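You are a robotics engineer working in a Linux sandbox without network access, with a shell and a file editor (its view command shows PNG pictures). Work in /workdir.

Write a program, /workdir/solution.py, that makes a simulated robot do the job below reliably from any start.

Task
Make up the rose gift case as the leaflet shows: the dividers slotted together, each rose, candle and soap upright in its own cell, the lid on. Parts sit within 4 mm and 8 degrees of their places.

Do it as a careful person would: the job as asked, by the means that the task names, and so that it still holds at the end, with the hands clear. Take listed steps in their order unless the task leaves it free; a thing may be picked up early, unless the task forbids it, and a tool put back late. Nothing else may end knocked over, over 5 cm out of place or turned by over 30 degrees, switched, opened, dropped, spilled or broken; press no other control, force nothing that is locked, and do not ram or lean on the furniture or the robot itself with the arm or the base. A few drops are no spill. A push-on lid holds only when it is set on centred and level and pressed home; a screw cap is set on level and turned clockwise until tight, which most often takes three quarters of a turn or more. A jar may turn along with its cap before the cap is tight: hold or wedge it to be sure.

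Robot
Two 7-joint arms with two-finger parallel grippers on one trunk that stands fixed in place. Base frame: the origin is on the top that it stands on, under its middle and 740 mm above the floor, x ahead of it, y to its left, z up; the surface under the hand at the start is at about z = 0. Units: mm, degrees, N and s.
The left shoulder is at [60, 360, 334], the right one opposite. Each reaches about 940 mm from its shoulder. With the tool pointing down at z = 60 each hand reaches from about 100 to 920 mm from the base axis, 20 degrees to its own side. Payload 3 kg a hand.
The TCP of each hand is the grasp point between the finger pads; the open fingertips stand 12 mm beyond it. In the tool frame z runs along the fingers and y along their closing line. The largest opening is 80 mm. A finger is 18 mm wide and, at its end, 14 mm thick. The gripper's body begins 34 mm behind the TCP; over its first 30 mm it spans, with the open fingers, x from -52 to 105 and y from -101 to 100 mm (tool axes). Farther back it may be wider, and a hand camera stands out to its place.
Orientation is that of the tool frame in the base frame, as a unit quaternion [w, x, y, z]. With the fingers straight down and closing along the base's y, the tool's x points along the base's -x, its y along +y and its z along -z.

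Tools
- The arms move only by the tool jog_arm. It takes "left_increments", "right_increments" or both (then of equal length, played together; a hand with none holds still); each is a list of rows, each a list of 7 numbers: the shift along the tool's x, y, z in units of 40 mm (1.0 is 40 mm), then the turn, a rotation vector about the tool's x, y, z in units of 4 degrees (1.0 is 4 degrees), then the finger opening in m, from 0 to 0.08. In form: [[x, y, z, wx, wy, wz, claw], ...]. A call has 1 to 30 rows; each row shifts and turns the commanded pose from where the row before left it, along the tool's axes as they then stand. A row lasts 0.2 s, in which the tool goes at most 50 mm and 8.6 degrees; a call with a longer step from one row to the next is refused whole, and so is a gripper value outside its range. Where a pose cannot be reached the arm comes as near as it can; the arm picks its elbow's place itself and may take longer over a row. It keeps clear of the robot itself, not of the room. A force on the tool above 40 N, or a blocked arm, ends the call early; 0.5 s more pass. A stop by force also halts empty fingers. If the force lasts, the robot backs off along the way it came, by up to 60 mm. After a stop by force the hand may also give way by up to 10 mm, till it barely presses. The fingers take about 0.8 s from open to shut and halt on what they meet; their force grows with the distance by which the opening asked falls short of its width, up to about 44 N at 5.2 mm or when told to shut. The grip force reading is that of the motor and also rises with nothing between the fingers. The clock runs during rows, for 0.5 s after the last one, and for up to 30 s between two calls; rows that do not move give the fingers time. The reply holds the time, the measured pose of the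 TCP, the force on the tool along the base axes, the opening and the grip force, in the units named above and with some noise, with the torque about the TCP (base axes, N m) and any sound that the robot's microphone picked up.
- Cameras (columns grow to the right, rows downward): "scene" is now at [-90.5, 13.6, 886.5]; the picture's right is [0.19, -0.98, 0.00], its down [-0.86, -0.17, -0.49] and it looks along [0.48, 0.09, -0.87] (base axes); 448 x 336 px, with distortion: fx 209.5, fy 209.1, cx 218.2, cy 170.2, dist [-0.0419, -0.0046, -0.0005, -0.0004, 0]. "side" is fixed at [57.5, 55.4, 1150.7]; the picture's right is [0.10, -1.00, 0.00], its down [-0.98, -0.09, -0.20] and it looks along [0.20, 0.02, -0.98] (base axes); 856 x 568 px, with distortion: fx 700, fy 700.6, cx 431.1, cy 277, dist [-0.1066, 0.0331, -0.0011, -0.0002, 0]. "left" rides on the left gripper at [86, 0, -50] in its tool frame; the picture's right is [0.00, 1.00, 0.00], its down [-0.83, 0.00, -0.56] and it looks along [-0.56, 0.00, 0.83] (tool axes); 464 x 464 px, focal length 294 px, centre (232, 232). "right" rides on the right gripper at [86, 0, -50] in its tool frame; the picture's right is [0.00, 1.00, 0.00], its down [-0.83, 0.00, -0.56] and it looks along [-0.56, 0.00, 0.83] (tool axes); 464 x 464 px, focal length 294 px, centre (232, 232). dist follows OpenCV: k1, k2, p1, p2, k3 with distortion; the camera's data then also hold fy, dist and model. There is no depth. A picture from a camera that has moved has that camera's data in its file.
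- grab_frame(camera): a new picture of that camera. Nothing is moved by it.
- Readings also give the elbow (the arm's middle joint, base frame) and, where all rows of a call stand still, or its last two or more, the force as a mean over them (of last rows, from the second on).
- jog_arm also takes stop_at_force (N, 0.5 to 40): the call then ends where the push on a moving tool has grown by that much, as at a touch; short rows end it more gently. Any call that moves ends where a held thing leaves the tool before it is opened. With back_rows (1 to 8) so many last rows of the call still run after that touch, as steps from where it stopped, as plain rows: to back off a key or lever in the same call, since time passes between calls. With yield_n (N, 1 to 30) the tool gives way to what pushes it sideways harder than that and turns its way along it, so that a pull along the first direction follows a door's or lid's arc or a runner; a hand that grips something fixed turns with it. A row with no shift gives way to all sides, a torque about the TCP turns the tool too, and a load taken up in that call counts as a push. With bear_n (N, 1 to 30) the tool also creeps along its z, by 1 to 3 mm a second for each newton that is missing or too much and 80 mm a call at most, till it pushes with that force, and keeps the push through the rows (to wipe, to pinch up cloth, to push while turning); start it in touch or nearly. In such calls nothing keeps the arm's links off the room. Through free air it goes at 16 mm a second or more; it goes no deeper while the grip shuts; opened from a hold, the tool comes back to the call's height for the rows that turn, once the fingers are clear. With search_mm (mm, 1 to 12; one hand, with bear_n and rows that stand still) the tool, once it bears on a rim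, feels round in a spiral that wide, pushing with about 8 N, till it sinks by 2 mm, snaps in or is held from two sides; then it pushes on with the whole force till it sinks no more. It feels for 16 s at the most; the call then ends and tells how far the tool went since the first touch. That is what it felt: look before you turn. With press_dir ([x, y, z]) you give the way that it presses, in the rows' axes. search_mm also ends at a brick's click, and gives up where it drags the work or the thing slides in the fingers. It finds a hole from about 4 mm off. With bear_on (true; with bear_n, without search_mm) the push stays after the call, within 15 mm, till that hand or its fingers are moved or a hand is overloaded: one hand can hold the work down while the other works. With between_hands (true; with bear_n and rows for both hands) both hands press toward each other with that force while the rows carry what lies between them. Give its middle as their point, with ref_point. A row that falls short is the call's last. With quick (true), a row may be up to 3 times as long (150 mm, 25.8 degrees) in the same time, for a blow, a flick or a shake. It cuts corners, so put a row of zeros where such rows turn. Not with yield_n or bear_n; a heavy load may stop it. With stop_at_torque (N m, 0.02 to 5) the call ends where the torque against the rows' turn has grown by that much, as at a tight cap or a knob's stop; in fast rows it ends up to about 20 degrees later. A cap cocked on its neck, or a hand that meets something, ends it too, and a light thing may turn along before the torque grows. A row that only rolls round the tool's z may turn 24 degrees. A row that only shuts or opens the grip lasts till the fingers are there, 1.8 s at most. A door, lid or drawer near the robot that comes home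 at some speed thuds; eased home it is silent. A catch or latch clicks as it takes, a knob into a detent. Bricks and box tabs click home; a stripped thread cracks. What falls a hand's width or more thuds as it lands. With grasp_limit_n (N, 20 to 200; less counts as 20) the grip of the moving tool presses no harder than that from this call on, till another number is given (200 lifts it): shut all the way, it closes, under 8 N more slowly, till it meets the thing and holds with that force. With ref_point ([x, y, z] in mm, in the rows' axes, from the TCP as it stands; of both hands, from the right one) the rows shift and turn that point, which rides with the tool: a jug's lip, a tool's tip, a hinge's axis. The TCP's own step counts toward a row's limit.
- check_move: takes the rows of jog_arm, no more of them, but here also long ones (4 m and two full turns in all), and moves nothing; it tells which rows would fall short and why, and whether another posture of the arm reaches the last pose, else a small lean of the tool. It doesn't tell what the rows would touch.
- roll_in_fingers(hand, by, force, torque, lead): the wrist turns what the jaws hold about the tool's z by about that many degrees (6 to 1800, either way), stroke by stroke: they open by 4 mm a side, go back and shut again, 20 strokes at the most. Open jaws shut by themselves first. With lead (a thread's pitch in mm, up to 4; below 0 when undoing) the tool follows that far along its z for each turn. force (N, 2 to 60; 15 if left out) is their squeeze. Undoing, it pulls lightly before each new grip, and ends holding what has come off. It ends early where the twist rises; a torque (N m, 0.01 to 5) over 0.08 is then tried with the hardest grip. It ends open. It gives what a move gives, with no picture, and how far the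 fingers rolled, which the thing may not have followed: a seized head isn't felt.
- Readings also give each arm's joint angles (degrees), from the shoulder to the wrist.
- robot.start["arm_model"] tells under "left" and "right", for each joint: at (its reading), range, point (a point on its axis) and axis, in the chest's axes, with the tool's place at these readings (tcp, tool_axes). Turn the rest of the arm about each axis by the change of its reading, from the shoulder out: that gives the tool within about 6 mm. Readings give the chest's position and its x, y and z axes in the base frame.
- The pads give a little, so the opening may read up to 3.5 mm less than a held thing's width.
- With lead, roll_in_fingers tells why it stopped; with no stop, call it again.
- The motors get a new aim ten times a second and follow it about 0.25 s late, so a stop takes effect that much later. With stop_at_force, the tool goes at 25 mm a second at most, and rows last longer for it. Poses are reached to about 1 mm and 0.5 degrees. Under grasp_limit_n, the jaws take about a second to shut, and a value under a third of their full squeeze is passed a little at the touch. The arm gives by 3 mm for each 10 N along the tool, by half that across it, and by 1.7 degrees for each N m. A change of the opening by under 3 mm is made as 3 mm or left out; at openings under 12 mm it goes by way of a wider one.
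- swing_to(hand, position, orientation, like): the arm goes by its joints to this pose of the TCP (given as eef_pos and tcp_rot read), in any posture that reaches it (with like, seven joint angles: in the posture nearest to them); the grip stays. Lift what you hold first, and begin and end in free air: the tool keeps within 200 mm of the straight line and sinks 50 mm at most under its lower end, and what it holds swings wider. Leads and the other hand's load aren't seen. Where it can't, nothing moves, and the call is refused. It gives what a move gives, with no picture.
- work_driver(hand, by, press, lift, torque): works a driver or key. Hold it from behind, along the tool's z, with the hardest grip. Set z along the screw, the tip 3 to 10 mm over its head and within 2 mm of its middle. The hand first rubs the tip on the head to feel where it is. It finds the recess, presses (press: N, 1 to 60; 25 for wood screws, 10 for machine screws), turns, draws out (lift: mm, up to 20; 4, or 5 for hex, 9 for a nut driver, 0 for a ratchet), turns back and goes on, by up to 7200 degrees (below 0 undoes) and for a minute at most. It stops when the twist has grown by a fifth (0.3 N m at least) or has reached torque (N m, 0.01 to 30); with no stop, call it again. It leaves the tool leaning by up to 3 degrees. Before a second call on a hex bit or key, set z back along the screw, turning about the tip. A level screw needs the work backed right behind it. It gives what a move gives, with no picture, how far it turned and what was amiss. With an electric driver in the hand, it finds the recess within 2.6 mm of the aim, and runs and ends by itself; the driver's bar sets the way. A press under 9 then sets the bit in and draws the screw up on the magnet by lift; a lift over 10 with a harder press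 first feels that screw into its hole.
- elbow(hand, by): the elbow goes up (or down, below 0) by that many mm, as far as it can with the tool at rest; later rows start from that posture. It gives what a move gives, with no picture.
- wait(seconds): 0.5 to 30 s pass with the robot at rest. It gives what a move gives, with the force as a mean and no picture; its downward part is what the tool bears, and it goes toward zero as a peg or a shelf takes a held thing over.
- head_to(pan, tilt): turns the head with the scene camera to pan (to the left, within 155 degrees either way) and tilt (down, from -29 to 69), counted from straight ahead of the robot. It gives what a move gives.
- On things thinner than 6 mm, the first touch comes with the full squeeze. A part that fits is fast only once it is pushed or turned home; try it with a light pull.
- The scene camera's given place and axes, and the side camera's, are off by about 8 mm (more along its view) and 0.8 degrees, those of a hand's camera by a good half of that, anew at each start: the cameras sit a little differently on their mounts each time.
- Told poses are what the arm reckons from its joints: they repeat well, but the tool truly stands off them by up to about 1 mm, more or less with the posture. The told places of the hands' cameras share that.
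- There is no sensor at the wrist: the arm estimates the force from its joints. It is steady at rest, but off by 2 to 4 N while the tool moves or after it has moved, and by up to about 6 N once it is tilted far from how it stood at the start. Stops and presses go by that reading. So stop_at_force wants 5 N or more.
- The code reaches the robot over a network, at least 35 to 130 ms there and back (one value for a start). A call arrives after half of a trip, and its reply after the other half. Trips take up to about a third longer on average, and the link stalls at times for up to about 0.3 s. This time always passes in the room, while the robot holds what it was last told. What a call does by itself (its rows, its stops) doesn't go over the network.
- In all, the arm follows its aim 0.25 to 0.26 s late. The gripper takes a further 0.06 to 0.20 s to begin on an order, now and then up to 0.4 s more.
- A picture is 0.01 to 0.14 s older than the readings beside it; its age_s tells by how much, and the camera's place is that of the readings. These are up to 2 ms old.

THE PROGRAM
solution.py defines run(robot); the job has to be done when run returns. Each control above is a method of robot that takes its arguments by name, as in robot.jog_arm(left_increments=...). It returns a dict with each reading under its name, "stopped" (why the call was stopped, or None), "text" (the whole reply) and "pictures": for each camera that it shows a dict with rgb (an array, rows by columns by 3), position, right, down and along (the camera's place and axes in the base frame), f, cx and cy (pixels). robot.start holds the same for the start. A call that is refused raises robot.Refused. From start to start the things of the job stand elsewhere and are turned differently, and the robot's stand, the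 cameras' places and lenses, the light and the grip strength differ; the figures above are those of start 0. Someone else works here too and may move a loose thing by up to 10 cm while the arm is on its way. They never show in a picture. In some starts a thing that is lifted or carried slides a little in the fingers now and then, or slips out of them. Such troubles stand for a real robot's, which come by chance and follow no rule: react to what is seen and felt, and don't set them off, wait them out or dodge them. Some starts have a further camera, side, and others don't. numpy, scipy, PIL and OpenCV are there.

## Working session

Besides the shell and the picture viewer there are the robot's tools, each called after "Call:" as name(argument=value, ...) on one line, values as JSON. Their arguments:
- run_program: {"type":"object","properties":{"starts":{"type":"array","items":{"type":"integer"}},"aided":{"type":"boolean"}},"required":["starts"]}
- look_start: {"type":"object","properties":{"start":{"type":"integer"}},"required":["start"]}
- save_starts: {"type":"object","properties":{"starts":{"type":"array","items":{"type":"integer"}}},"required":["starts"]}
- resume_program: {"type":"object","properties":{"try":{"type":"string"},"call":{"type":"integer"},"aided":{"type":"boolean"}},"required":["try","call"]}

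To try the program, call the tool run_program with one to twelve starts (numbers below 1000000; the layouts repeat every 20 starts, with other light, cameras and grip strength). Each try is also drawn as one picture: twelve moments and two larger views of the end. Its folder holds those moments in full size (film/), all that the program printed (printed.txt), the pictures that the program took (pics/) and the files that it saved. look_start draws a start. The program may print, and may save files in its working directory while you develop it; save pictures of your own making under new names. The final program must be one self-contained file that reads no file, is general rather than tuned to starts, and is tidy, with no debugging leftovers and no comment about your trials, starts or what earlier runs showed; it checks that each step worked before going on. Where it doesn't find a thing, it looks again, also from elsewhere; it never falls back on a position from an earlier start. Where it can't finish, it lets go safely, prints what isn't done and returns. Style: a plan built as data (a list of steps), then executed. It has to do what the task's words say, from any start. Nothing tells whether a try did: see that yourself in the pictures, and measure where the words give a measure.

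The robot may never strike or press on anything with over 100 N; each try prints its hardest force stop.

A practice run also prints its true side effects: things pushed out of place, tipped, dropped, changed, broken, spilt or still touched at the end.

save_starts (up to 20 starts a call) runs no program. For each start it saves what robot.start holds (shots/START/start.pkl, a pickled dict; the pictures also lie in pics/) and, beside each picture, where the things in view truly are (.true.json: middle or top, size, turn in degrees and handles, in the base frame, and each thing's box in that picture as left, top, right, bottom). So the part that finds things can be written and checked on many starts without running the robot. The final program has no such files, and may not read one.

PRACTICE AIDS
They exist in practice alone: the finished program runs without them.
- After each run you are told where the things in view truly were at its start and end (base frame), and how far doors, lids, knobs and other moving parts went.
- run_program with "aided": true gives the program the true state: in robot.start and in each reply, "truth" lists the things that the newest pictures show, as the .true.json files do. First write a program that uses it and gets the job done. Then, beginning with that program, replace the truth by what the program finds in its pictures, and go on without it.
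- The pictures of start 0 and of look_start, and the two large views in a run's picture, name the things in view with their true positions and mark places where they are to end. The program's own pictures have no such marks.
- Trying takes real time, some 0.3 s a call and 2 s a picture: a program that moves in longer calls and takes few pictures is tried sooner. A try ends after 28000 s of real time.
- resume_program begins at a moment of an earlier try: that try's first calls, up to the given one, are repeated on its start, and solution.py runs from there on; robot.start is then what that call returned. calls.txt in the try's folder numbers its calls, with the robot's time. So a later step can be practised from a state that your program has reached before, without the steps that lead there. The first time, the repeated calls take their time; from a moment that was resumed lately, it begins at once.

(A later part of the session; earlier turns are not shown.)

```bash
cd /workdir; sed -n 55,100p src/b_motion.py; cat src/e_scene.py
```

```text
            room = min(self.gap_to_boxes(tool, boxes) for tool in option.way)
            if room >= gap:
                passed.append(replace(option, score=option.score + 2 * min(room, 10)))
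        return best_first(passed)

    def gaps_to_balls(self, middles, radii):
        gaps = np.minimum(self.gaps_to_room(middles), self.tree.query(middles, distance_upper_bound=130)[0])
        return (gaps - radii).min(-1)


class Arm:
    """One arm with its hand: what it last read, where it is told to be, and how it gets elsewhere."""

    def __init__(self, robot, name):
        self.robot, self.name = robot, name
        self.chain = Chain(robot.start['arm_model'][name], robot.start['chest position'])
        self.side = np.sign(self.chain.shoulder[1])
        self.neighbour = NO_BALLS  # the other arm, where it rests
        self.load = NO_BOXES
        self.lens, self.cast = np.zeros(6), np.zeros(2)
        self.random = np.random.default_rng(0)
        self.read(robot.start)
        self.aim, self.opening = self.tool, min(self.width, 80.0)

    def read(self, reply):
        w, x, y, z = reply[self.name + '_tcp_rot']
        self.tool = pose(reply[self.name + '_eef_pos'], Rotation.from_quat([x, y, z, w]).as_matrix())
        self.posture = np.array(reply[self.name + '_joint angles'], float)
        self.width = reply[self.name + '_width']
        self.force = np.array(reply[self.name + '_force'], float)

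    def take_in(self, reply):
        """Reads the reply to a move, and raises if the move was cut short."""
        self.read(reply)
        why = reply['stopped']
        if why:
            self.aim = self.tool
            kind = Lost if 'left the' in why else Touched if 'force' in why or 'touch' in why else Stopped
            raise kind(f'the {self.name} arm {why}')

    def look(self):
        """A picture from the hand's camera, once the arm has come to rest."""
        self.read(self.robot.wait(seconds=0.5))
        return View(self.robot.grab_frame(camera=self.name)['pictures'][self.name], self)

    def boxes(self, opening=None):


# ---------------------------------------------------------------- what is known of the table

FEET = [np.vstack([circle_points(radius, z, 12) for z in (0, 330)]) + (x, y, 0)
        for x, y, radius in ((35, 360, 110), (35, -360, 110), (0, 0, 70))]


def at_rest(frame):
    """A round part's frame, set straight on the ground if it nearly is."""
    if tilt_of(frame) > 11:
        return frame
    x, y, z = carry(frame, (WAIST + 5) * UP)
    return pose([x, y, ground_near(z - WAIST - 5)])


class Scene:
    """The things on the table as they were last seen, and the looks that keep them up to date."""

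    def __init__(self):
        self.things = []
        self.room = np.array([(-400.0, -640.0, 0.0), (690.0, 640.0, 2000.0)])
        self.chart = Chart(5.0)
        self.mat = np.zeros(self.chart.places.shape[:2], np.float32)
        self.wood = self.mat.copy()
        self.views = []  # the last pictures of loose things
        self.last_seen = {}  # for each kind, where a thing of it last went missing

    def all(self, *kinds):
        return [thing for thing in self.things if thing.kind in kinds]

    def one(self, kind):
        return next(iter(self.all(kind)), None)

    def loose(self, *kinds):
        return [thing for thing in self.all(*kinds) if thing.step is None]

    def fallen(self):
        return [thing for thing in self.things if thing.fallen]

    def forget(self, thing):
        """Notes that a thing is no longer where it was."""
        self.things = [other for other in self.things if other is not thing]
        self.last_seen[thing.kind] = thing.middle() * (1, 1, 0)

    def put(self, kind, frame):
        """Notes where the only thing of a kind is; what stands in the case goes along with it."""
        thing = self.one(kind)
        if thing is None:
            self.things.append(Thing(kind, frame))
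            return
        if frame[:3, 0] @ thing.frame[:3, 0] < 0:
            frame = frame @ pose(rot=turn(2, 180))
        if kind == 'case':
            for each in [other for other in self.things if other is not thing and self.in_case(other.middle())]:
                each.frame = frame @ inverse(thing.frame) @ each.frame
        thing.frame = frame

    def in_case(self, point):
        """Whether a point is in the case or over it."""
        return (np.abs(carry(inverse(self.one('case').frame), point)[:2]) < CASE_FOOT).all()

    def clutter(self, *without):
        """Everything but some things; while the table is unknown, all the room that things may take up."""
        points = [thing.points() for thing in self.things if thing not in without]
        points.append(np.insert(self.chart.places[::2, ::2][self.mat[::2, ::2] > 0.5], 2, MAT_TOP, axis=1))
        if not self.one('leaflet'):
            points += [surface_points('leaflet') + (480, y, 0) for y in (-200, 200)]
        if not self.one('case') or not self.wood.any():
            points.append(sheet_points((220, 700), KNOB_TOP + MAT_TOP, 25) + (400, 0, 0))
        return Clutter(np.vstack(points), self.room)

    def solids(self, *kinds):
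        return [solid for thing in self.all(*kinds) for solid in thing.solids()]

    def screens(self, kind):
        """The solids that may hide a round part or be mistaken for it; the case's floor can shine like a pale one."""
        if 'white' in BODY_TINTS[kind]:
            return [self.one('case').points()] + self.solids('lid', 'leaflet') + FEET
        return self.solids('case', 'leaflet') + [thing.points() for thing in self.all(*DIVIDERS) if thing.step]

    def free_places(self, thing, away_from):
        """Level poses for a thing with room around them, and more toward some points; and how much room each has."""
        chart = self.chart

        def gaps_to(points):
            return cKDTree(points[points[:, 2] < 120, :2]).query(chart.places, distance_upper_bound=150)[0]

        gaps = gaps_to(np.vstack([other.points() for other in self.things if other is not thing] + FEET))
        free = (gaps > 28) & (gaps_to(away_from) > 40) & (np.abs(chart.places[..., 1]) < self.room[1, 1] - 60)
        usable = (chart.places[..., 0] > 270) & (chart.places[..., 0] < self.room[1, 0] - 160)
        usable &= (np.indices(usable.shape) % 5 == 0).all(0)
        frames, rooms = [], []
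        for yaw in [0] if thing.kind in PROFILES else yaw_of(thing.frame) + np.array([0, 45, 90, 135]):
            foot = sheet_points(surface_points(thing.kind).max(0)[:2].clip(10) + 8, 0, 4) @ turn(2, yaw).T
            on_mat, bare = (chart.mean_over(layer, foot) > 0.97
                            for layer in (self.mat, np.float32(self.wood > 0.5) * (1 - self.mat)))
            fit = usable & (chart.mean_over(np.float32(free), foot) > 0.9999) & (on_mat | bare | (thing.kind == 'lid'))
            frames.append(pose(np.c_[chart.places[fit], MAT_TOP * on_mat[fit]], turn(2, yaw)))
            rooms.append(chart.mean_over(np.float32(gaps.clip(0, 130)), foot)[fit])
        return np.concatenate(frames), np.concatenate(rooms)

    # ---- looks

    def views_of(self, arm, target, offsets, swerves=repeat(0)):
        """Pictures of a place from some offsets, as far as the arm gets there."""
        clutter = self.clutter()
        views = [arm.go_look(np.add(target, offset), target, clutter, swerve)
                 for offset, swerve in zip(offsets, swerves)]
        return [view for view in views if view]

    def pair_over(self, arm, target, height, apart, yaw=None):
        """Two pictures of a place from above, some way apart across a direction."""
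        views, outward = [], turn(2, bearing(np.subtract(target, arm.chain.shoulder)) if yaw is None else yaw)
        offsets = [outward @ (x * apart, y * apart, height) for x, y in ((0, -0.5), (0, 0.5), (0.7, 0), (-0.7, 0))]
        offsets[:2] = sorted(offsets[:2], key=lambda offset: norm(target + offset - arm.tool[:3, 3]))
        while offsets and len(views) < 2:
            views += self.views_of(arm, target, [offsets.pop(0)])
        if len(views) < 2:
            raise Trouble(f'the {arm.name} hand cannot look at {np.round(target)}')
        return views

    def survey(self, arm, height=440):
        """Pictures of an arm's half of the table."""
        return [view for y in (450, 240, 30) for view in self.views_of(arm, (350, arm.side * y, 0), [(30, 0, height)])]

    def calibrate(self, arm, survey):
        """Finds the case, and by it how the camera truly sits on the hand."""
        arm.cast = colour_cast(survey)
        rough = spot_case(survey)
        for height in (400, 480, 440):
            views = self.views_of(arm, rough[:3, 3] + CASE_TOP * UP,
                                  [(20, 0, 330), (30, 0, 200), (-10, -75, 215), (-75, 0, 165), (-10, 75, 215)],
                                  [0, 0, 90, 0, -90])
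            guesses = arm.random.normal(0, [4, 4, 9, 0.3, 0.3, 0.3], (20 * (len(views) > 2), 6))
            for frame, arm.lens in filter(None, (fit_lens(views, guess) for guess in guesses)):
                self.put('case', frame)
                views[0].refresh()
                arm.lens = refine_lens(views)
                for view in survey:
                    view.refresh()
                return
            rough = spot_case(self.survey(arm, height)[1:])
        raise Trouble('the case is not to be seen')

    def track_case(self, views, hidden=()):
        """Updates the case's place by some pictures and aligns them to it; returns whether they show it."""
        frames = [refit_case(view, self.one('case').frame, list(hidden) + self.solids(*PROFILES)) for view in views]
        if any(frame is None for frame in frames):
            return False
        self.put('case', pose(carry(frames[-1], CASE_TOP * UP) * (1, 1, 0), turn(2, yaw_of(frames[-1]))))
        for view, frame in zip(views, frames):
            view.align(frame, self.one('case').frame)
        return True

    def find_case(self, arm):
        """Looks for the case from above, where it was and farther off."""
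        for height in (280, 430):
            views = self.pair_over(arm, self.one('case').frame[:3, 3], height, 110)
            frame, fit = best_fit([fit_level(views, CASE_MARKS, guess, [20, 20, 10], (12, 8, 4, 2, 2))
                                   for guess in both_ways(spot_case(views))])
            if fit.shares().min() > 0.55 and fit.met.sum() > 130:
                self.put('case', frame)
                return
        raise Trouble('the case is not to be seen')

    def inspect(self, arm, spot, height, apart):
        """Pictures of a spot in the case, each aligned by the rim: two some way apart, or one from straight above."""
        for _ in range(2):
            case = self.one('case').frame
            views = [] if apart else self.views_of(arm, carry(case, spot), [height * UP])
            views = views or self.pair_over(arm, carry(case, spot), height, apart or 40, yaw_of(case) + 45)
            if self.track_case(views):
                return views
            self.find_case(arm)
        raise Trouble('the case does not stay in sight')

    def look_around(self, arm, target, yaw=None):
        """Looks at a place from above, notes what is there, and returns the loose things seen."""
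        self.views = self.pair_over(arm, target, 280, 150, yaw)
        self.note_ground(self.views)
        return self.update(self.views)

    def look_closely(self, arm, thing):
        """Measures how a round part lies or leans."""
        self.views = self.views[-1:] + self.pair_over(arm, thing.middle(), 150, 170)
        frame, misfit = fit_round(self.views, thing.kind, thing.middle(), self.screens(thing.kind))
        if misfit > 2.5:
            self.forget(thing)
            raise Trouble(f'the {thing.kind} cannot be made out')
        thing.frame = at_rest(frame)

    def look_in_case(self, arm, kind):
        """Looks for a round part that has fallen into the case or onto it."""
        views, case = self.inspect(arm, CASE_TOP * UP, 230, 0), self.one('case')
        ways = turn(2, arm.random.uniform(0, 120) + np.array([0, 120, 240]))
        views += self.views_of(arm, carry(case.frame, CASE_TOP * UP), ways @ (110, 0, 200))
        alike = [other for other in PROFILES if set(TINTS_OF[other]) & set(TINTS_OF[kind])]
        rating, frame = spot_fallen_round(views, kind, carry(case.frame, sheet_points(CASE_RIM, 0, 8)),
                                          self.solids(*alike))
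        LOG('in the case', kind, rating, Thing(kind, frame).middle(), tilt_of(frame))
        if rating > 0.65:
            self.things.append(Thing(kind, frame, fallen=True))

    def look_for_divider(self, arm, kind, spot):
        """Looks around a spot for a divider that may have fallen, and then closely at the likeliest one."""
        hidden, yaw = self.solids(*DIVIDERS, 'leaflet'), arm.random.uniform(0, 90)
        views = self.pair_over(arm, spot, 270, 240, yaw) + self.pair_over(arm, spot, 270, 240, yaw + 90)
        rating, frame = spot_fallen_divider(views, kind, hidden)
        LOG('fallen?', kind, rating, Thing(kind, frame).middle(), tilt_of(frame))
        views += self.pair_over(arm, carry(frame, middle_of(kind)), 170, 220, yaw_of(frame))
        rating, frame = spot_fallen_divider(views, kind, hidden)
        LOG('fallen!', kind, rating, Thing(kind, frame).middle(), tilt_of(frame), frame[2, 0])
        if rating > 0.6:
            thing = Thing(kind, pose([*frame[:2, 3], ground_near(frame[2, 3])], turn(2, yaw_of(frame))))
            astray = norm(Thing(kind, frame).points() - thing.points()).max() > 4.5
            self.things.append(Thing(kind, frame, fallen=True) if astray or self.in_case(thing.middle()) else thing)

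    # ---- what pictures tell

    def confirm(self, thing, view):
        """Refines a thing's place by a close picture; returns whether it still is there."""
        kind, frame, views = thing.kind, thing.frame, self.views + [view]
        if kind in DIVIDERS:
            frame, share = refit_divider(view, kind, frame)
            there = share > 0.4
        elif kind == 'lid':
            frame, fit = fit_free(views, 'gold', LID_MARKS, frame, [3, 3, 3, 2, 2, 3], (5, 3, 2))
            LOG('lid', fit.values, fit.shares(), fit.shown.sum(1))
            there = fit.shares()[-1] > 0.3
        else:
            frame, misfit = fit_round(views, kind, thing.middle(), self.screens(kind), frame[:3, 2])
            LOG('round', frame is not None and (frame[:3, 3] - thing.frame[:3, 3], misfit, body_share([view], kind, frame)))
            there = misfit < 2.5 and body_share([view], kind, frame) > 0.5 and difference(frame, thing.frame)[0] < 5
            frame = there and at_rest(frame)
        if there:
            thing.frame = frame
        return there

    def measure_placed(self, kind, place, views):
        """The frame of a part that was set at a place in the case, or None if it is not to be seen there."""
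        if kind in DIVIDERS:
            return fit_sunk_divider(views, kind, place, self.solids(*PROFILES))
        if kind == 'lid':
            frame, fit = fit_free(views, 'gold', LID_MARKS, place, [6, 6, 10, 6, 6, 4], (12, 8, 4, 3, 2))
            LOG('lid on', (inverse(place) @ frame)[:3, 3], rotation_vector((inverse(place) @ frame)[:3, :3]), fit.shares())
            return frame if fit.shares().min() > 0.4 else None
        return fit_in_cell(views[0], kind, place)

    def note_ground(self, views):
        """Notes where the mats are and where the table top is bare."""
        mat, seen = self.chart.lay(views, lambda view: cv2.medianBlur(view.mask('mat'), 5), MAT_TOP)
        wood, _ = self.chart.lay(views, lambda view: cv2.medianBlur(view.mask('wood'), 5), 0)
        mat = cv2.morphologyEx(np.float32(mat > 0.5), cv2.MORPH_OPEN, np.ones((3, 3), np.uint8))
        mat = cv2.morphologyEx(mat, cv2.MORPH_CLOSE, np.ones((13, 13), np.uint8))
        self.mat, self.wood = np.where(seen > 0.5, mat, self.mat), np.where(seen > 0.5, wood, self.wood)

    def note_room(self):
        """Lets the arms go as far sideways as the table was seen to reach."""
        wide = np.flatnonzero((self.wood > 0.7).sum(0) > 12)
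        ends = self.chart.places[0, wide[[0, -1]], 1]
        self.room[:, 1] = min(ends[0] + 10, self.room[0, 1]), max(ends[1] - 10, self.room[1, 1])

    def note_leaflet(self, views):
        rating, frame = spot_leaflet(views)
        if rating > 0.6:
            self.put('leaflet', frame)

    def update(self, views):
        """Notes the loose things that some pictures show; returns them."""
        return self.note_lid(views) + self.note_dividers(views) + self.note_rounds(views)

    def note_lid(self, views):
        if 'lid' in self.last_seen:
            frame = fit_lid(views, (MAT_TOP, 24, 40), ((0, 0), (9, 0), (-9, 0), (0, 9), (0, -9)))
        else:
            frame = fit_lid(views, (MAT_TOP,), ((0, 0),))
        if frame is None:
            return []
        self.put('lid', frame)
        self.one('lid').fallen = self.in_case(frame[:3, 3]) or carry(frame, corners(LID_SIDES))[:, 2].max() > 16
        return self.all('lid')

    def note_dividers(self, views):
        if sum(thing.step is not None for thing in self.all(*DIVIDERS)) == 4:
            return []
        found = []
        for rough in spot_edges(views, MAT_TOP, [self.one('case').points()] + self.solids('lid', 'leaflet')):
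            if all((np.abs(carry(inverse(other.frame), rough[:3, 3])[:2]) > (150, 15)).any() for other in found):
                found += filter(None, [measure_divider(views, rough)])
        for thing in self.loose(*DIVIDERS):
            fit = fit_level(views, edge_marks(80), thing.frame, [0.1, 3, 1], (4, 2))[1]
            if fit.shown.mean() > 0.8 and fit.met.sum() < 0.3 * fit.shown.sum():
                self.forget(thing)
        return self.replace(found, DIVIDERS)

    def note_rounds(self, views):
        for thing in self.loose(*PROFILES):
            in_sight = [view for view in views if view.shows(thing.points()).all()]
            if in_sight and body_share(in_sight, thing.kind, thing.frame) < 0.15:
                self.forget(thing)
        found = []
        for tint in ('red rose', 'soap', 'white rose'):
            hidden = self.screens(tint)
            for middle in spot_rounds(views, tint, hidden, self.room):
                kind = pale_kind(views, middle, hidden) if tint == 'white rose' else tint
                known = [thing for thing in self.all(*PROFILES) if norm((thing.middle() - middle)[:2]) < 22]
                in_sight = [view for view in views if view.shows(middle)[0]]
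                if self.in_case(middle) or len(in_sight) < 1 + bool(known):
                    continue
                frame, misfit = fit_round(in_sight, kind, middle, hidden)
                if misfit < 2.5 and body_share(in_sight, kind, frame) > 0.25 and not self.in_case(frame[:3, 3]):
                    found.append(Thing(kind, at_rest(frame)))
        return self.replace(found, PROFILES)

    def replace(self, found, kinds):
        """Notes some loose things in place of those of some kinds that were thought to be there."""
        for thing in found:
            for other in self.loose(*kinds):
                if norm(other.middle() - thing.middle()) < 25:
                    self.things.remove(other)
            self.things.append(thing)
        return [thing for thing in found if thing in self.things]
```

```bash
cd /workdir; sed -n 1,350p src/f_job.py
```

```text
# ---------------------------------------------------------------- the plan

@dataclass(frozen=True)
class Step:
    """One part and its place in the case, in cells from the middle."""
    kind: str
    cell: tuple = (0, 0)

    def __str__(self):
        return self.kind if self.kind == 'lid' else f'{self.kind} at {self.cell}'

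    def frame(self, case):
        z = LID_SEAT if self.kind == 'lid' else CASE_FLOOR
        return case.frame @ pose([*CELL * self.cell, z], turn(2, 90 * (self.kind == 'short divider')))


LID_SEAT = 12.0
PLAN = [
    Step('long divider', (0, 0.5)), Step('long divider', (0, -0.5)),
    Step('short divider', (0.5, 0)), Step('short divider', (-0.5, 0)),
    Step('candle', (1, 0)), Step('candle', (-1, 0)),
    Step('soap', (0, 1)), Step('soap', (0, -1)),
    Step('white rose', (0, 0)),
    Step('red rose', (1, 1)), Step('red rose', (1, -1)), Step('red rose', (-1, 1)), Step('red rose', (-1, -1)),
    Step('lid'),
]
TRIES_A_STEP = 20


# ---------------------------------------------------------------- ways to hold the parts

@dataclass(frozen=True)
class Handling:
    opening: float  # of the fingers on their way to the part
    force: float  # of the grip
    widths: tuple  # between which the fingers stand when they hold it
    slack: float = 0.0  # by how much it may be measured off its place


HANDLING = {**dict.fromkeys(DIVIDERS, Handling(12, 200, (0.8, 4.5), 3.2)),
            **dict.fromkeys(PROFILES, Handling(53, 20, (26, 46), 2.5)),
            'soap': Handling(56, 20, (26, 46), 2.5), 'lid': Handling(44, 200, (15, 25), 4.5),
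            'fallen divider': Handling(20, 200, (0.8, 4.5)), 'flat divider': Handling(38, 20, (21, 28))}
ROUND_GRIP = CASE_TOP + 1.5 + FINGERTIP - CASE_FLOOR  # the height of the grip at which the fingers clear the dividers
APPROACH = 60.0  # how far over its place a part is carried, or the hand looks before it picks
CLEAR = 42.0  # how far over its place a part still touches nothing


def is_lying(thing):
    return thing.kind in PROFILES and tilt_of(thing.frame) > 35


def is_flat(thing):
    return thing.kind in DIVIDERS and abs(thing.frame[2, 1]) > 0.82


def handling_of(thing):
    if thing.fallen and thing.kind in DIVIDERS:
        return HANDLING['flat divider' if is_flat(thing) else 'fallen divider']
    return HANDLING[thing.kind]


def over(tool):
    """The way straight down to a pose."""
    return [shifted(tool, APPROACH * UP), tool]


def toward(tool):
    """The way along the fingers to a pose."""
    return [shifted(tool, -APPROACH * unit(tool[:3, 2] - 0.5 * UP)), tool]


def fits_between_fingers(thing, hold):
    points = carry(inverse(hold), surface_points(thing.kind))
    return box_gaps(finger_boxes(handling_of(thing).opening), points).min() > 2


def divider_holds(thing):
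    """Holds between a divider's slots and above its holders: best deep, near its middle, with an end in sight."""
    offsets = (18, 45, 60, 72) if thing.kind == 'long divider' else (12, 45, 55, 66)
    stands = [(8 * rank, offset, pitch) for (rank, offset), pitch in product(enumerate(offsets), (0, 12, -12, 24))]
    stands += [(32, -offset, pitch) for offset, pitch in product((offsets[0], offsets[-1] + 9), (24, 34, 45, 54))]
    below = np.vstack([surface_points('holder'), sheet_points((100, 7), 4, 7)])
    for (cost, offset, pitch), depth, flip in product(stands, (19, 14, 10), (0, 180)):
        height = DIVIDER_HEIGHT - depth + FINGERTIP * np.cos(np.radians(pitch))
        hold = pose(rot=turn(2, flip)) @ pose((-offset, 0, height), pointing_down(0, pitch))
        if box_gaps(finger_boxes(0), carry(inverse(hold), below)).min() > 1:
            yield 1.5 * depth - cost - 0.4 * abs(pitch), hold


def fallen_divider_holds(thing):
    """Holds on a divider by its edges if it lies flat, else by its faces; the fingers may come askew to it."""
    roll = bearing((thing.frame[2, 2], -thing.frame[2, 1]))
    if is_flat(thing):
        side, near, depths = 90 * np.sign(roll), DIVIDER_THICKNESS / 2, (-2,)
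    else:
        side, near, depths = 180 * round(roll / 180), DIVIDER_HEIGHT / 2, (16, 10)
    for offset, flip, share, depth in product(range(-72, 73, 12), (0, 180), (0, 0.5, 1), depths):
        askew = share * (roll - side)
        hold = (pose(middle_of(thing.kind), turn(0, side)) @ pose((near - depth / 2) * UP, turn(0, askew) @ turn(2, flip))
                @ pose((-offset, 0, FINGERTIP - depth / 2), pointing_down(0)))
        if fits_between_fingers(thing, hold):
            yield 1.5 * depth - 0.7 * abs(askew) - 0.15 * abs(offset - 58), hold


def upright_holds(thing):
    """Holds on a round part from its top."""
    for roll, pitch in product(range(0, 360, 15), (0, 10, -10)):
        yield -abs(pitch), pose((ROUND_GRIP + 0.15 * abs(pitch)) * UP, pointing_down(roll, pitch))


def lying_holds(thing):
    """Holds on a lying round part with the fingers level, leaning toward its top; shallow ones as a last resort."""
    upward = thing.frame[2, :3]
    for pitch, flip, rise in product(range(-70, 75, 5), (0, 180), (0, 10, 17)):
        hold = pose(28 * UP + rise * upward, pointing_down(bearing(-upward) + flip, pitch))
        if (thing.frame @ hold)[2, 2] < -0.5:
            yield -0.5 * abs(pitch - 45) - 2 * rise, hold


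def overhead_holds(thing):
    """Holds from above on a round part however it lies: best deep and across it, and leaning if it is upside down."""
    middle, axis = thing.middle(), thing.frame[:3, 2]
    rises = (8, 14, np.clip(CASE_FLOOR + ROUND_GRIP - middle[2], 17, 23))
    for roll, pitch, rise in product(range(0, 360, 15), (0, 45, -45) if axis[2] < -0.5 else (0,), rises):
        hold = inverse(thing.frame) @ pose(middle + rise * UP, pointing_down(roll, pitch))
        endwise = abs(hold[2, 1])
        if fits_between_fingers(thing, hold):
            yield 0.3 * abs(pitch) - rise - 60 * endwise * (1.25 - endwise), hold


def lid_holds(thing):
    for roll in range(0, 360, 45):
        yield 0, pose((LID_TOP + 2.5 + FINGERTIP) * UP, pointing_down(roll))


def picks_of(thing):
    if thing.kind in DIVIDERS:
        holds = fallen_divider_holds if thing.fallen else divider_holds
    elif thing.kind == 'lid':
        holds = lid_holds
    elif thing.fallen or tilt_of(thing.frame) > 125:
        holds = overhead_holds
    else:
        holds = lying_holds if is_lying(thing) else upright_holds
    return [Option(score, toward(thing.frame @ hold), thing, hold) for score, hold in holds(thing)]


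def drags_of(thing, clutter):
    """Ways for shut fingers to draw a divider along the ground, scored by the room on the way and at its end."""
    points = thing.points()
    walls = cKDTree(clutter.points[clutter.points[:, 2] > points[:, 2].min() + 4, :2])
    for along, way in product(range(-70, 71, 35), circle_points(1, 0, 12)):
        spot = thing.middle() + along * thing.frame[:3, 0] + 4 * way
        near = norm((points - spot)[:, :2]) < 22
        gaps = np.array([walls.query((points + step * way)[:, :2])[0] for step in (10, 30, 55)])
        score = min(gaps[-1, near].min(), 30) + 4 * min(gaps.min(), 6) - 0.2 * abs(spot[0] + 55 * way[0] - 380)
        for roll in range(0, 360, 90):
            tool = pose((*spot[:2], points[near, 2].max() + FINGERTIP + 3), pointing_down(yaw_of(thing.frame) + roll))
            yield Option(score, over(tool) + [shifted(tool, 55 * way)])


def squared(hold, kind):
    """A hold as it is once the fingers have shut and drawn the part to their middle."""
    if kind in DIVIDERS:
        closing = hold[:3, 1]
        nearest = np.sign(closing) * (np.arange(3) == np.abs(closing).argmax())
        hold = pose(hold[:3, 3], Rotation.align_vectors([nearest], [closing])[0].as_matrix() @ hold[:3, :3])
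    return hold @ pose((0, (middle_of(kind) - hold[:3, 3]) @ hold[:3, 1], 0))


def resting(kind, hold, tilt):
    """The pose over a spot of a held part that stands upright there, lies on its side (90) or is upside down (180)."""
    upward = -hold[:3, 2] if kind in PROFILES else (0, np.copysign(1, -hold[1, 2]))
    frame = about(middle_of(kind), pose(rot=turn(0, tilt) @ turn(2, 90 - bearing(upward))))
    tips = carry(frame @ hold, FINGERTIP * UP)[2] - 5
    return shifted(frame, -min(carry(frame, surface_points(kind))[:, 2].min(), tips) * UP)


def offset_from(place, thing):
    """How far the worst point of a thing is from where it belongs."""
    kind = thing.kind
    points = (edge_marks(DIVIDERS[kind])[[0, -1], :3] if kind in DIVIDERS
              else corners(LID_SIDES, LID_TOP) if kind == 'lid' else [(0, 0, 30)])
    return cKDTree(carry(place, points)).query(carry(thing.frame, points))[0].max()


# ---------------------------------------------------------------- doing it

class Job:
    def __init__(self, robot):
        self.robot = robot
        self.arms = [Arm(robot, name) for name in ('right', 'left')]
        self.scene = Scene()
        self.arm = self.arms[0]  # the one that works; the other one rests
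        self.held, self.hold = None, None  # the thing in its hand, and the tool's pose in that thing's frame
        self.done = set()  # the steps whose parts have been seen at their places
        self.doubted = set()  # the kinds of which something has been dropped or was not as it seemed
        self.failures = 0  # since the last step was done
        self.random = np.random.default_rng(0)

    def jitter(self, size=None):
        """Noise for choices, growing with the failures, so that what fails is not repeated just as it was."""
        return self.random.normal(0, min(self.failures, 4), size)

    # ---- the two arms

    def other(self, arm):
        return self.arms[arm is self.arms[0]]

    def use(self, arm):
        """Makes one arm the working one, with the other out of its way."""
        if arm is not self.arm:
            self.rest(self.other(arm))
            self.arm = arm
        return arm

    def rest(self, arm):
        other, rot = self.other(arm), pointing_down(arm.side * 20)
        arm.neighbour = other.body()
        try:
            arm.reach_any([Option(0, [pose((x, arm.side * 470, 560), rot)]) for x in (400, 440)], self.scene.clutter())
        finally:
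            other.neighbour = arm.body()

    def looker(self, point):
        """The arm that is best placed to look at a point."""
        return self.use(min(self.arms, key=lambda arm: abs(norm((point - arm.chain.shoulder)[:2]) - 470)
                            - 130 * (arm is self.arm) + 30 * self.jitter()))

    # ---- finding things

    def prepare(self):
        scene, surveys = self.scene, []
        for arm in self.arms:
            arm.move(shifted(arm.aim, [min(0, 520 - arm.aim[0, 3]), 0, max(0, 330 - arm.aim[2, 3])]), speed=200)
            self.other(arm).neighbour = arm.body()
        for arm in self.arms[::-1]:
            surveys.append(scene.survey(self.use(arm)))
            scene.calibrate(arm, surveys[-1])
            scene.note_ground(surveys[-1])
        scene.note_room()
        scene.note_leaflet(sum(surveys, []))
        for views in surveys:
            scene.update(views)
        LOG(scene.room[:, 1], [(thing.kind, *thing.middle().round().tolist(), round(tilt_of(thing.frame))) for thing in scene.things])

    def is_missing(self, kind):
        return len(self.scene.all(kind)) < sum(step.kind == kind for step in PLAN)

    def search(self, kind):
        """Looks for a missing thing: where it last was, in the case, and all over the table; returns if it is found."""
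        scene, looks = self.scene, []
        if kind in scene.last_seen:
            spot = scene.last_seen[kind] + 12 * self.jitter(3) * (1, 1, 0)
            looks += [lambda: scene.look_for_divider(self.looker(spot), kind, spot)] * (kind in DIVIDERS)
            looks += [lambda: scene.look_around(self.looker(spot), spot)]
            looks += [lambda: scene.look_in_case(self.looker(scene.one('case').middle()), kind)] * (kind in PROFILES)
        for arm in (self.arm, self.other(self.arm)):
            looks += [lambda arm=arm: scene.update(scene.survey(self.use(arm), self.random.uniform(330, 420)))]
        for look in looks:
            self.tries(f'looking for a {kind}', look)
            if not self.is_missing(kind):
                return True
        return False

    def find(self, kind):
        """The loose things of a kind that are best taken next, where a new look shows them."""
        scene = self.scene

        def urgency(thing):
            return int(tilt_of(thing.frame) > 11) + is_lying(thing)

        if not scene.loose(kind):
            raise Trouble(f'no {kind} is to be seen')
        first = min(reversed(scene.loose(kind)), key=lambda thing: urgency(thing) + 0.3 * self.jitter())
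        spot = first.middle() + (40 * (kind in DIVIDERS), 0, LID_TOP * (kind == 'lid'))
        seen = scene.look_around(self.looker(spot), spot, yaw_of(first.frame) if kind in DIVIDERS else None)
        things = sorted([thing for thing in seen if thing.kind == kind], key=urgency)
        LOG('found', [(thing.kind, *thing.middle().round().tolist(), round(tilt_of(thing.frame))) for thing in seen])
        if not things:
            scene.forget(first)
            raise Trouble(f'the {kind} is not where it was')
        if kind in PROFILES and (tilt_of(things[0].frame) > 11 or kind in self.doubted):
            scene.look_closely(self.arm, things[0])
            LOG('closely', things[0].middle(), tilt_of(things[0].frame), things[0].frame[:3, 2])
            return things[:1]
        return [thing for thing in things if urgency(thing) == urgency(things[0])]

    # ---- picking up

    def choose(self, things, places, without=()):
        """Pairs of an arm and a pick from which one of `places(arm, hold)` can be reached, the best first."""
        scene, fitting, ranked = self.scene, [], []
        for thing in things:
            picks = [replace(pick, score=pick.score + 2 * self.jitter()) for pick in picks_of(thing)]
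            fitting += scene.clutter(thing, *without).let_through(picks, handling_of(thing).opening,
                                                                  0.5 if thing.fallen or thing.step else 2.0)
        clutter = scene.clutter(*without)
        for arm in self.arms:
            fitting.sort(key=lambda pick: 0.06 * abs(arm.swerve(pick.way[1])) - pick.score)
            enough, liking = len(ranked) + 3, 6 * (arm is self.arm) + 4 * self.jitter()
            for pick in arm.rank(fitting, clutter, count=20):
                onward = arm.rank_onward(pick.posture, places(arm, pick.hold), clutter)
                if onward:
                    ranked.append((pick.score + 0.5 * onward[0].score + liking, arm, pick))
                if len(ranked) == enough:
                    break
        LOG('choose', len(fitting), [(a.name[0], round(s)) for s, a, _ in ranked])
        return [(arm, pick) for _, arm, pick in top_rated(ranked)]

    def take(self, things, places):
        """Picks one of some things up; returns False if neither hand can get at any of them."""
        for arm, pick in self.choose(things, places):
            thing = pick.thing
            LOG('hold', arm.name, thing.kind, thing.middle(), pick.hold[:3, 3], tilt_of(pick.hold), yaw_of(pick.hold), pick.posture)
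            self.use(arm).grip(handling_of(thing).opening)
            if arm.reach(pick.way, self.scene.clutter()):
                there = thing.fallen or thing.step or self.scene.confirm(thing, arm.look())
                self.scene.forget(thing)
                self.done.discard(thing.step)
                if not there:
                    self.doubted.add(thing.kind)
                    raise Trouble(f'the {thing.kind} is not where it was')
                self.grasp(thing, toward(thing.frame @ pick.hold))
                return True
        return False

    def grasp(self, thing, way):
        """Goes in along a way, shuts the fingers on a thing and lifts it."""
        arm, handling = self.arm, handling_of(thing)
        arm.move(between(*way, 0.05))
        if arm.feel(way[1][:3, 3] - arm.aim[:3, 3], 10, speed=25) > 3:
            arm.move(way[0])
            raise Trouble(f'the fingers met something on their way to the {thing.kind}')
        if is_flat(thing):
            arm.feel(FINGERTIP * arm.tool[:3, 2], 6, speed=8)
        else:
            arm.settle(way[1], 0.8)
        arm.grip(0, grasp_limit_n=handling.force)
        LOG('gripped', arm.width)
        if not self.grips(arm, thing):
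            arm.grip(handling.opening)
            arm.move(way[0])
            raise Trouble(f'the fingers did not shut on the {thing.kind}')
        if thing.kind in DIVIDERS and not thing.fallen and thing.frame[2, 3] > MAT_TOP / 2:
            self.scene.things.append(Thing('holder', thing.frame))
        self.note_hold(thing, squared(inverse(thing.frame) @ arm.tool, thing.kind))
```

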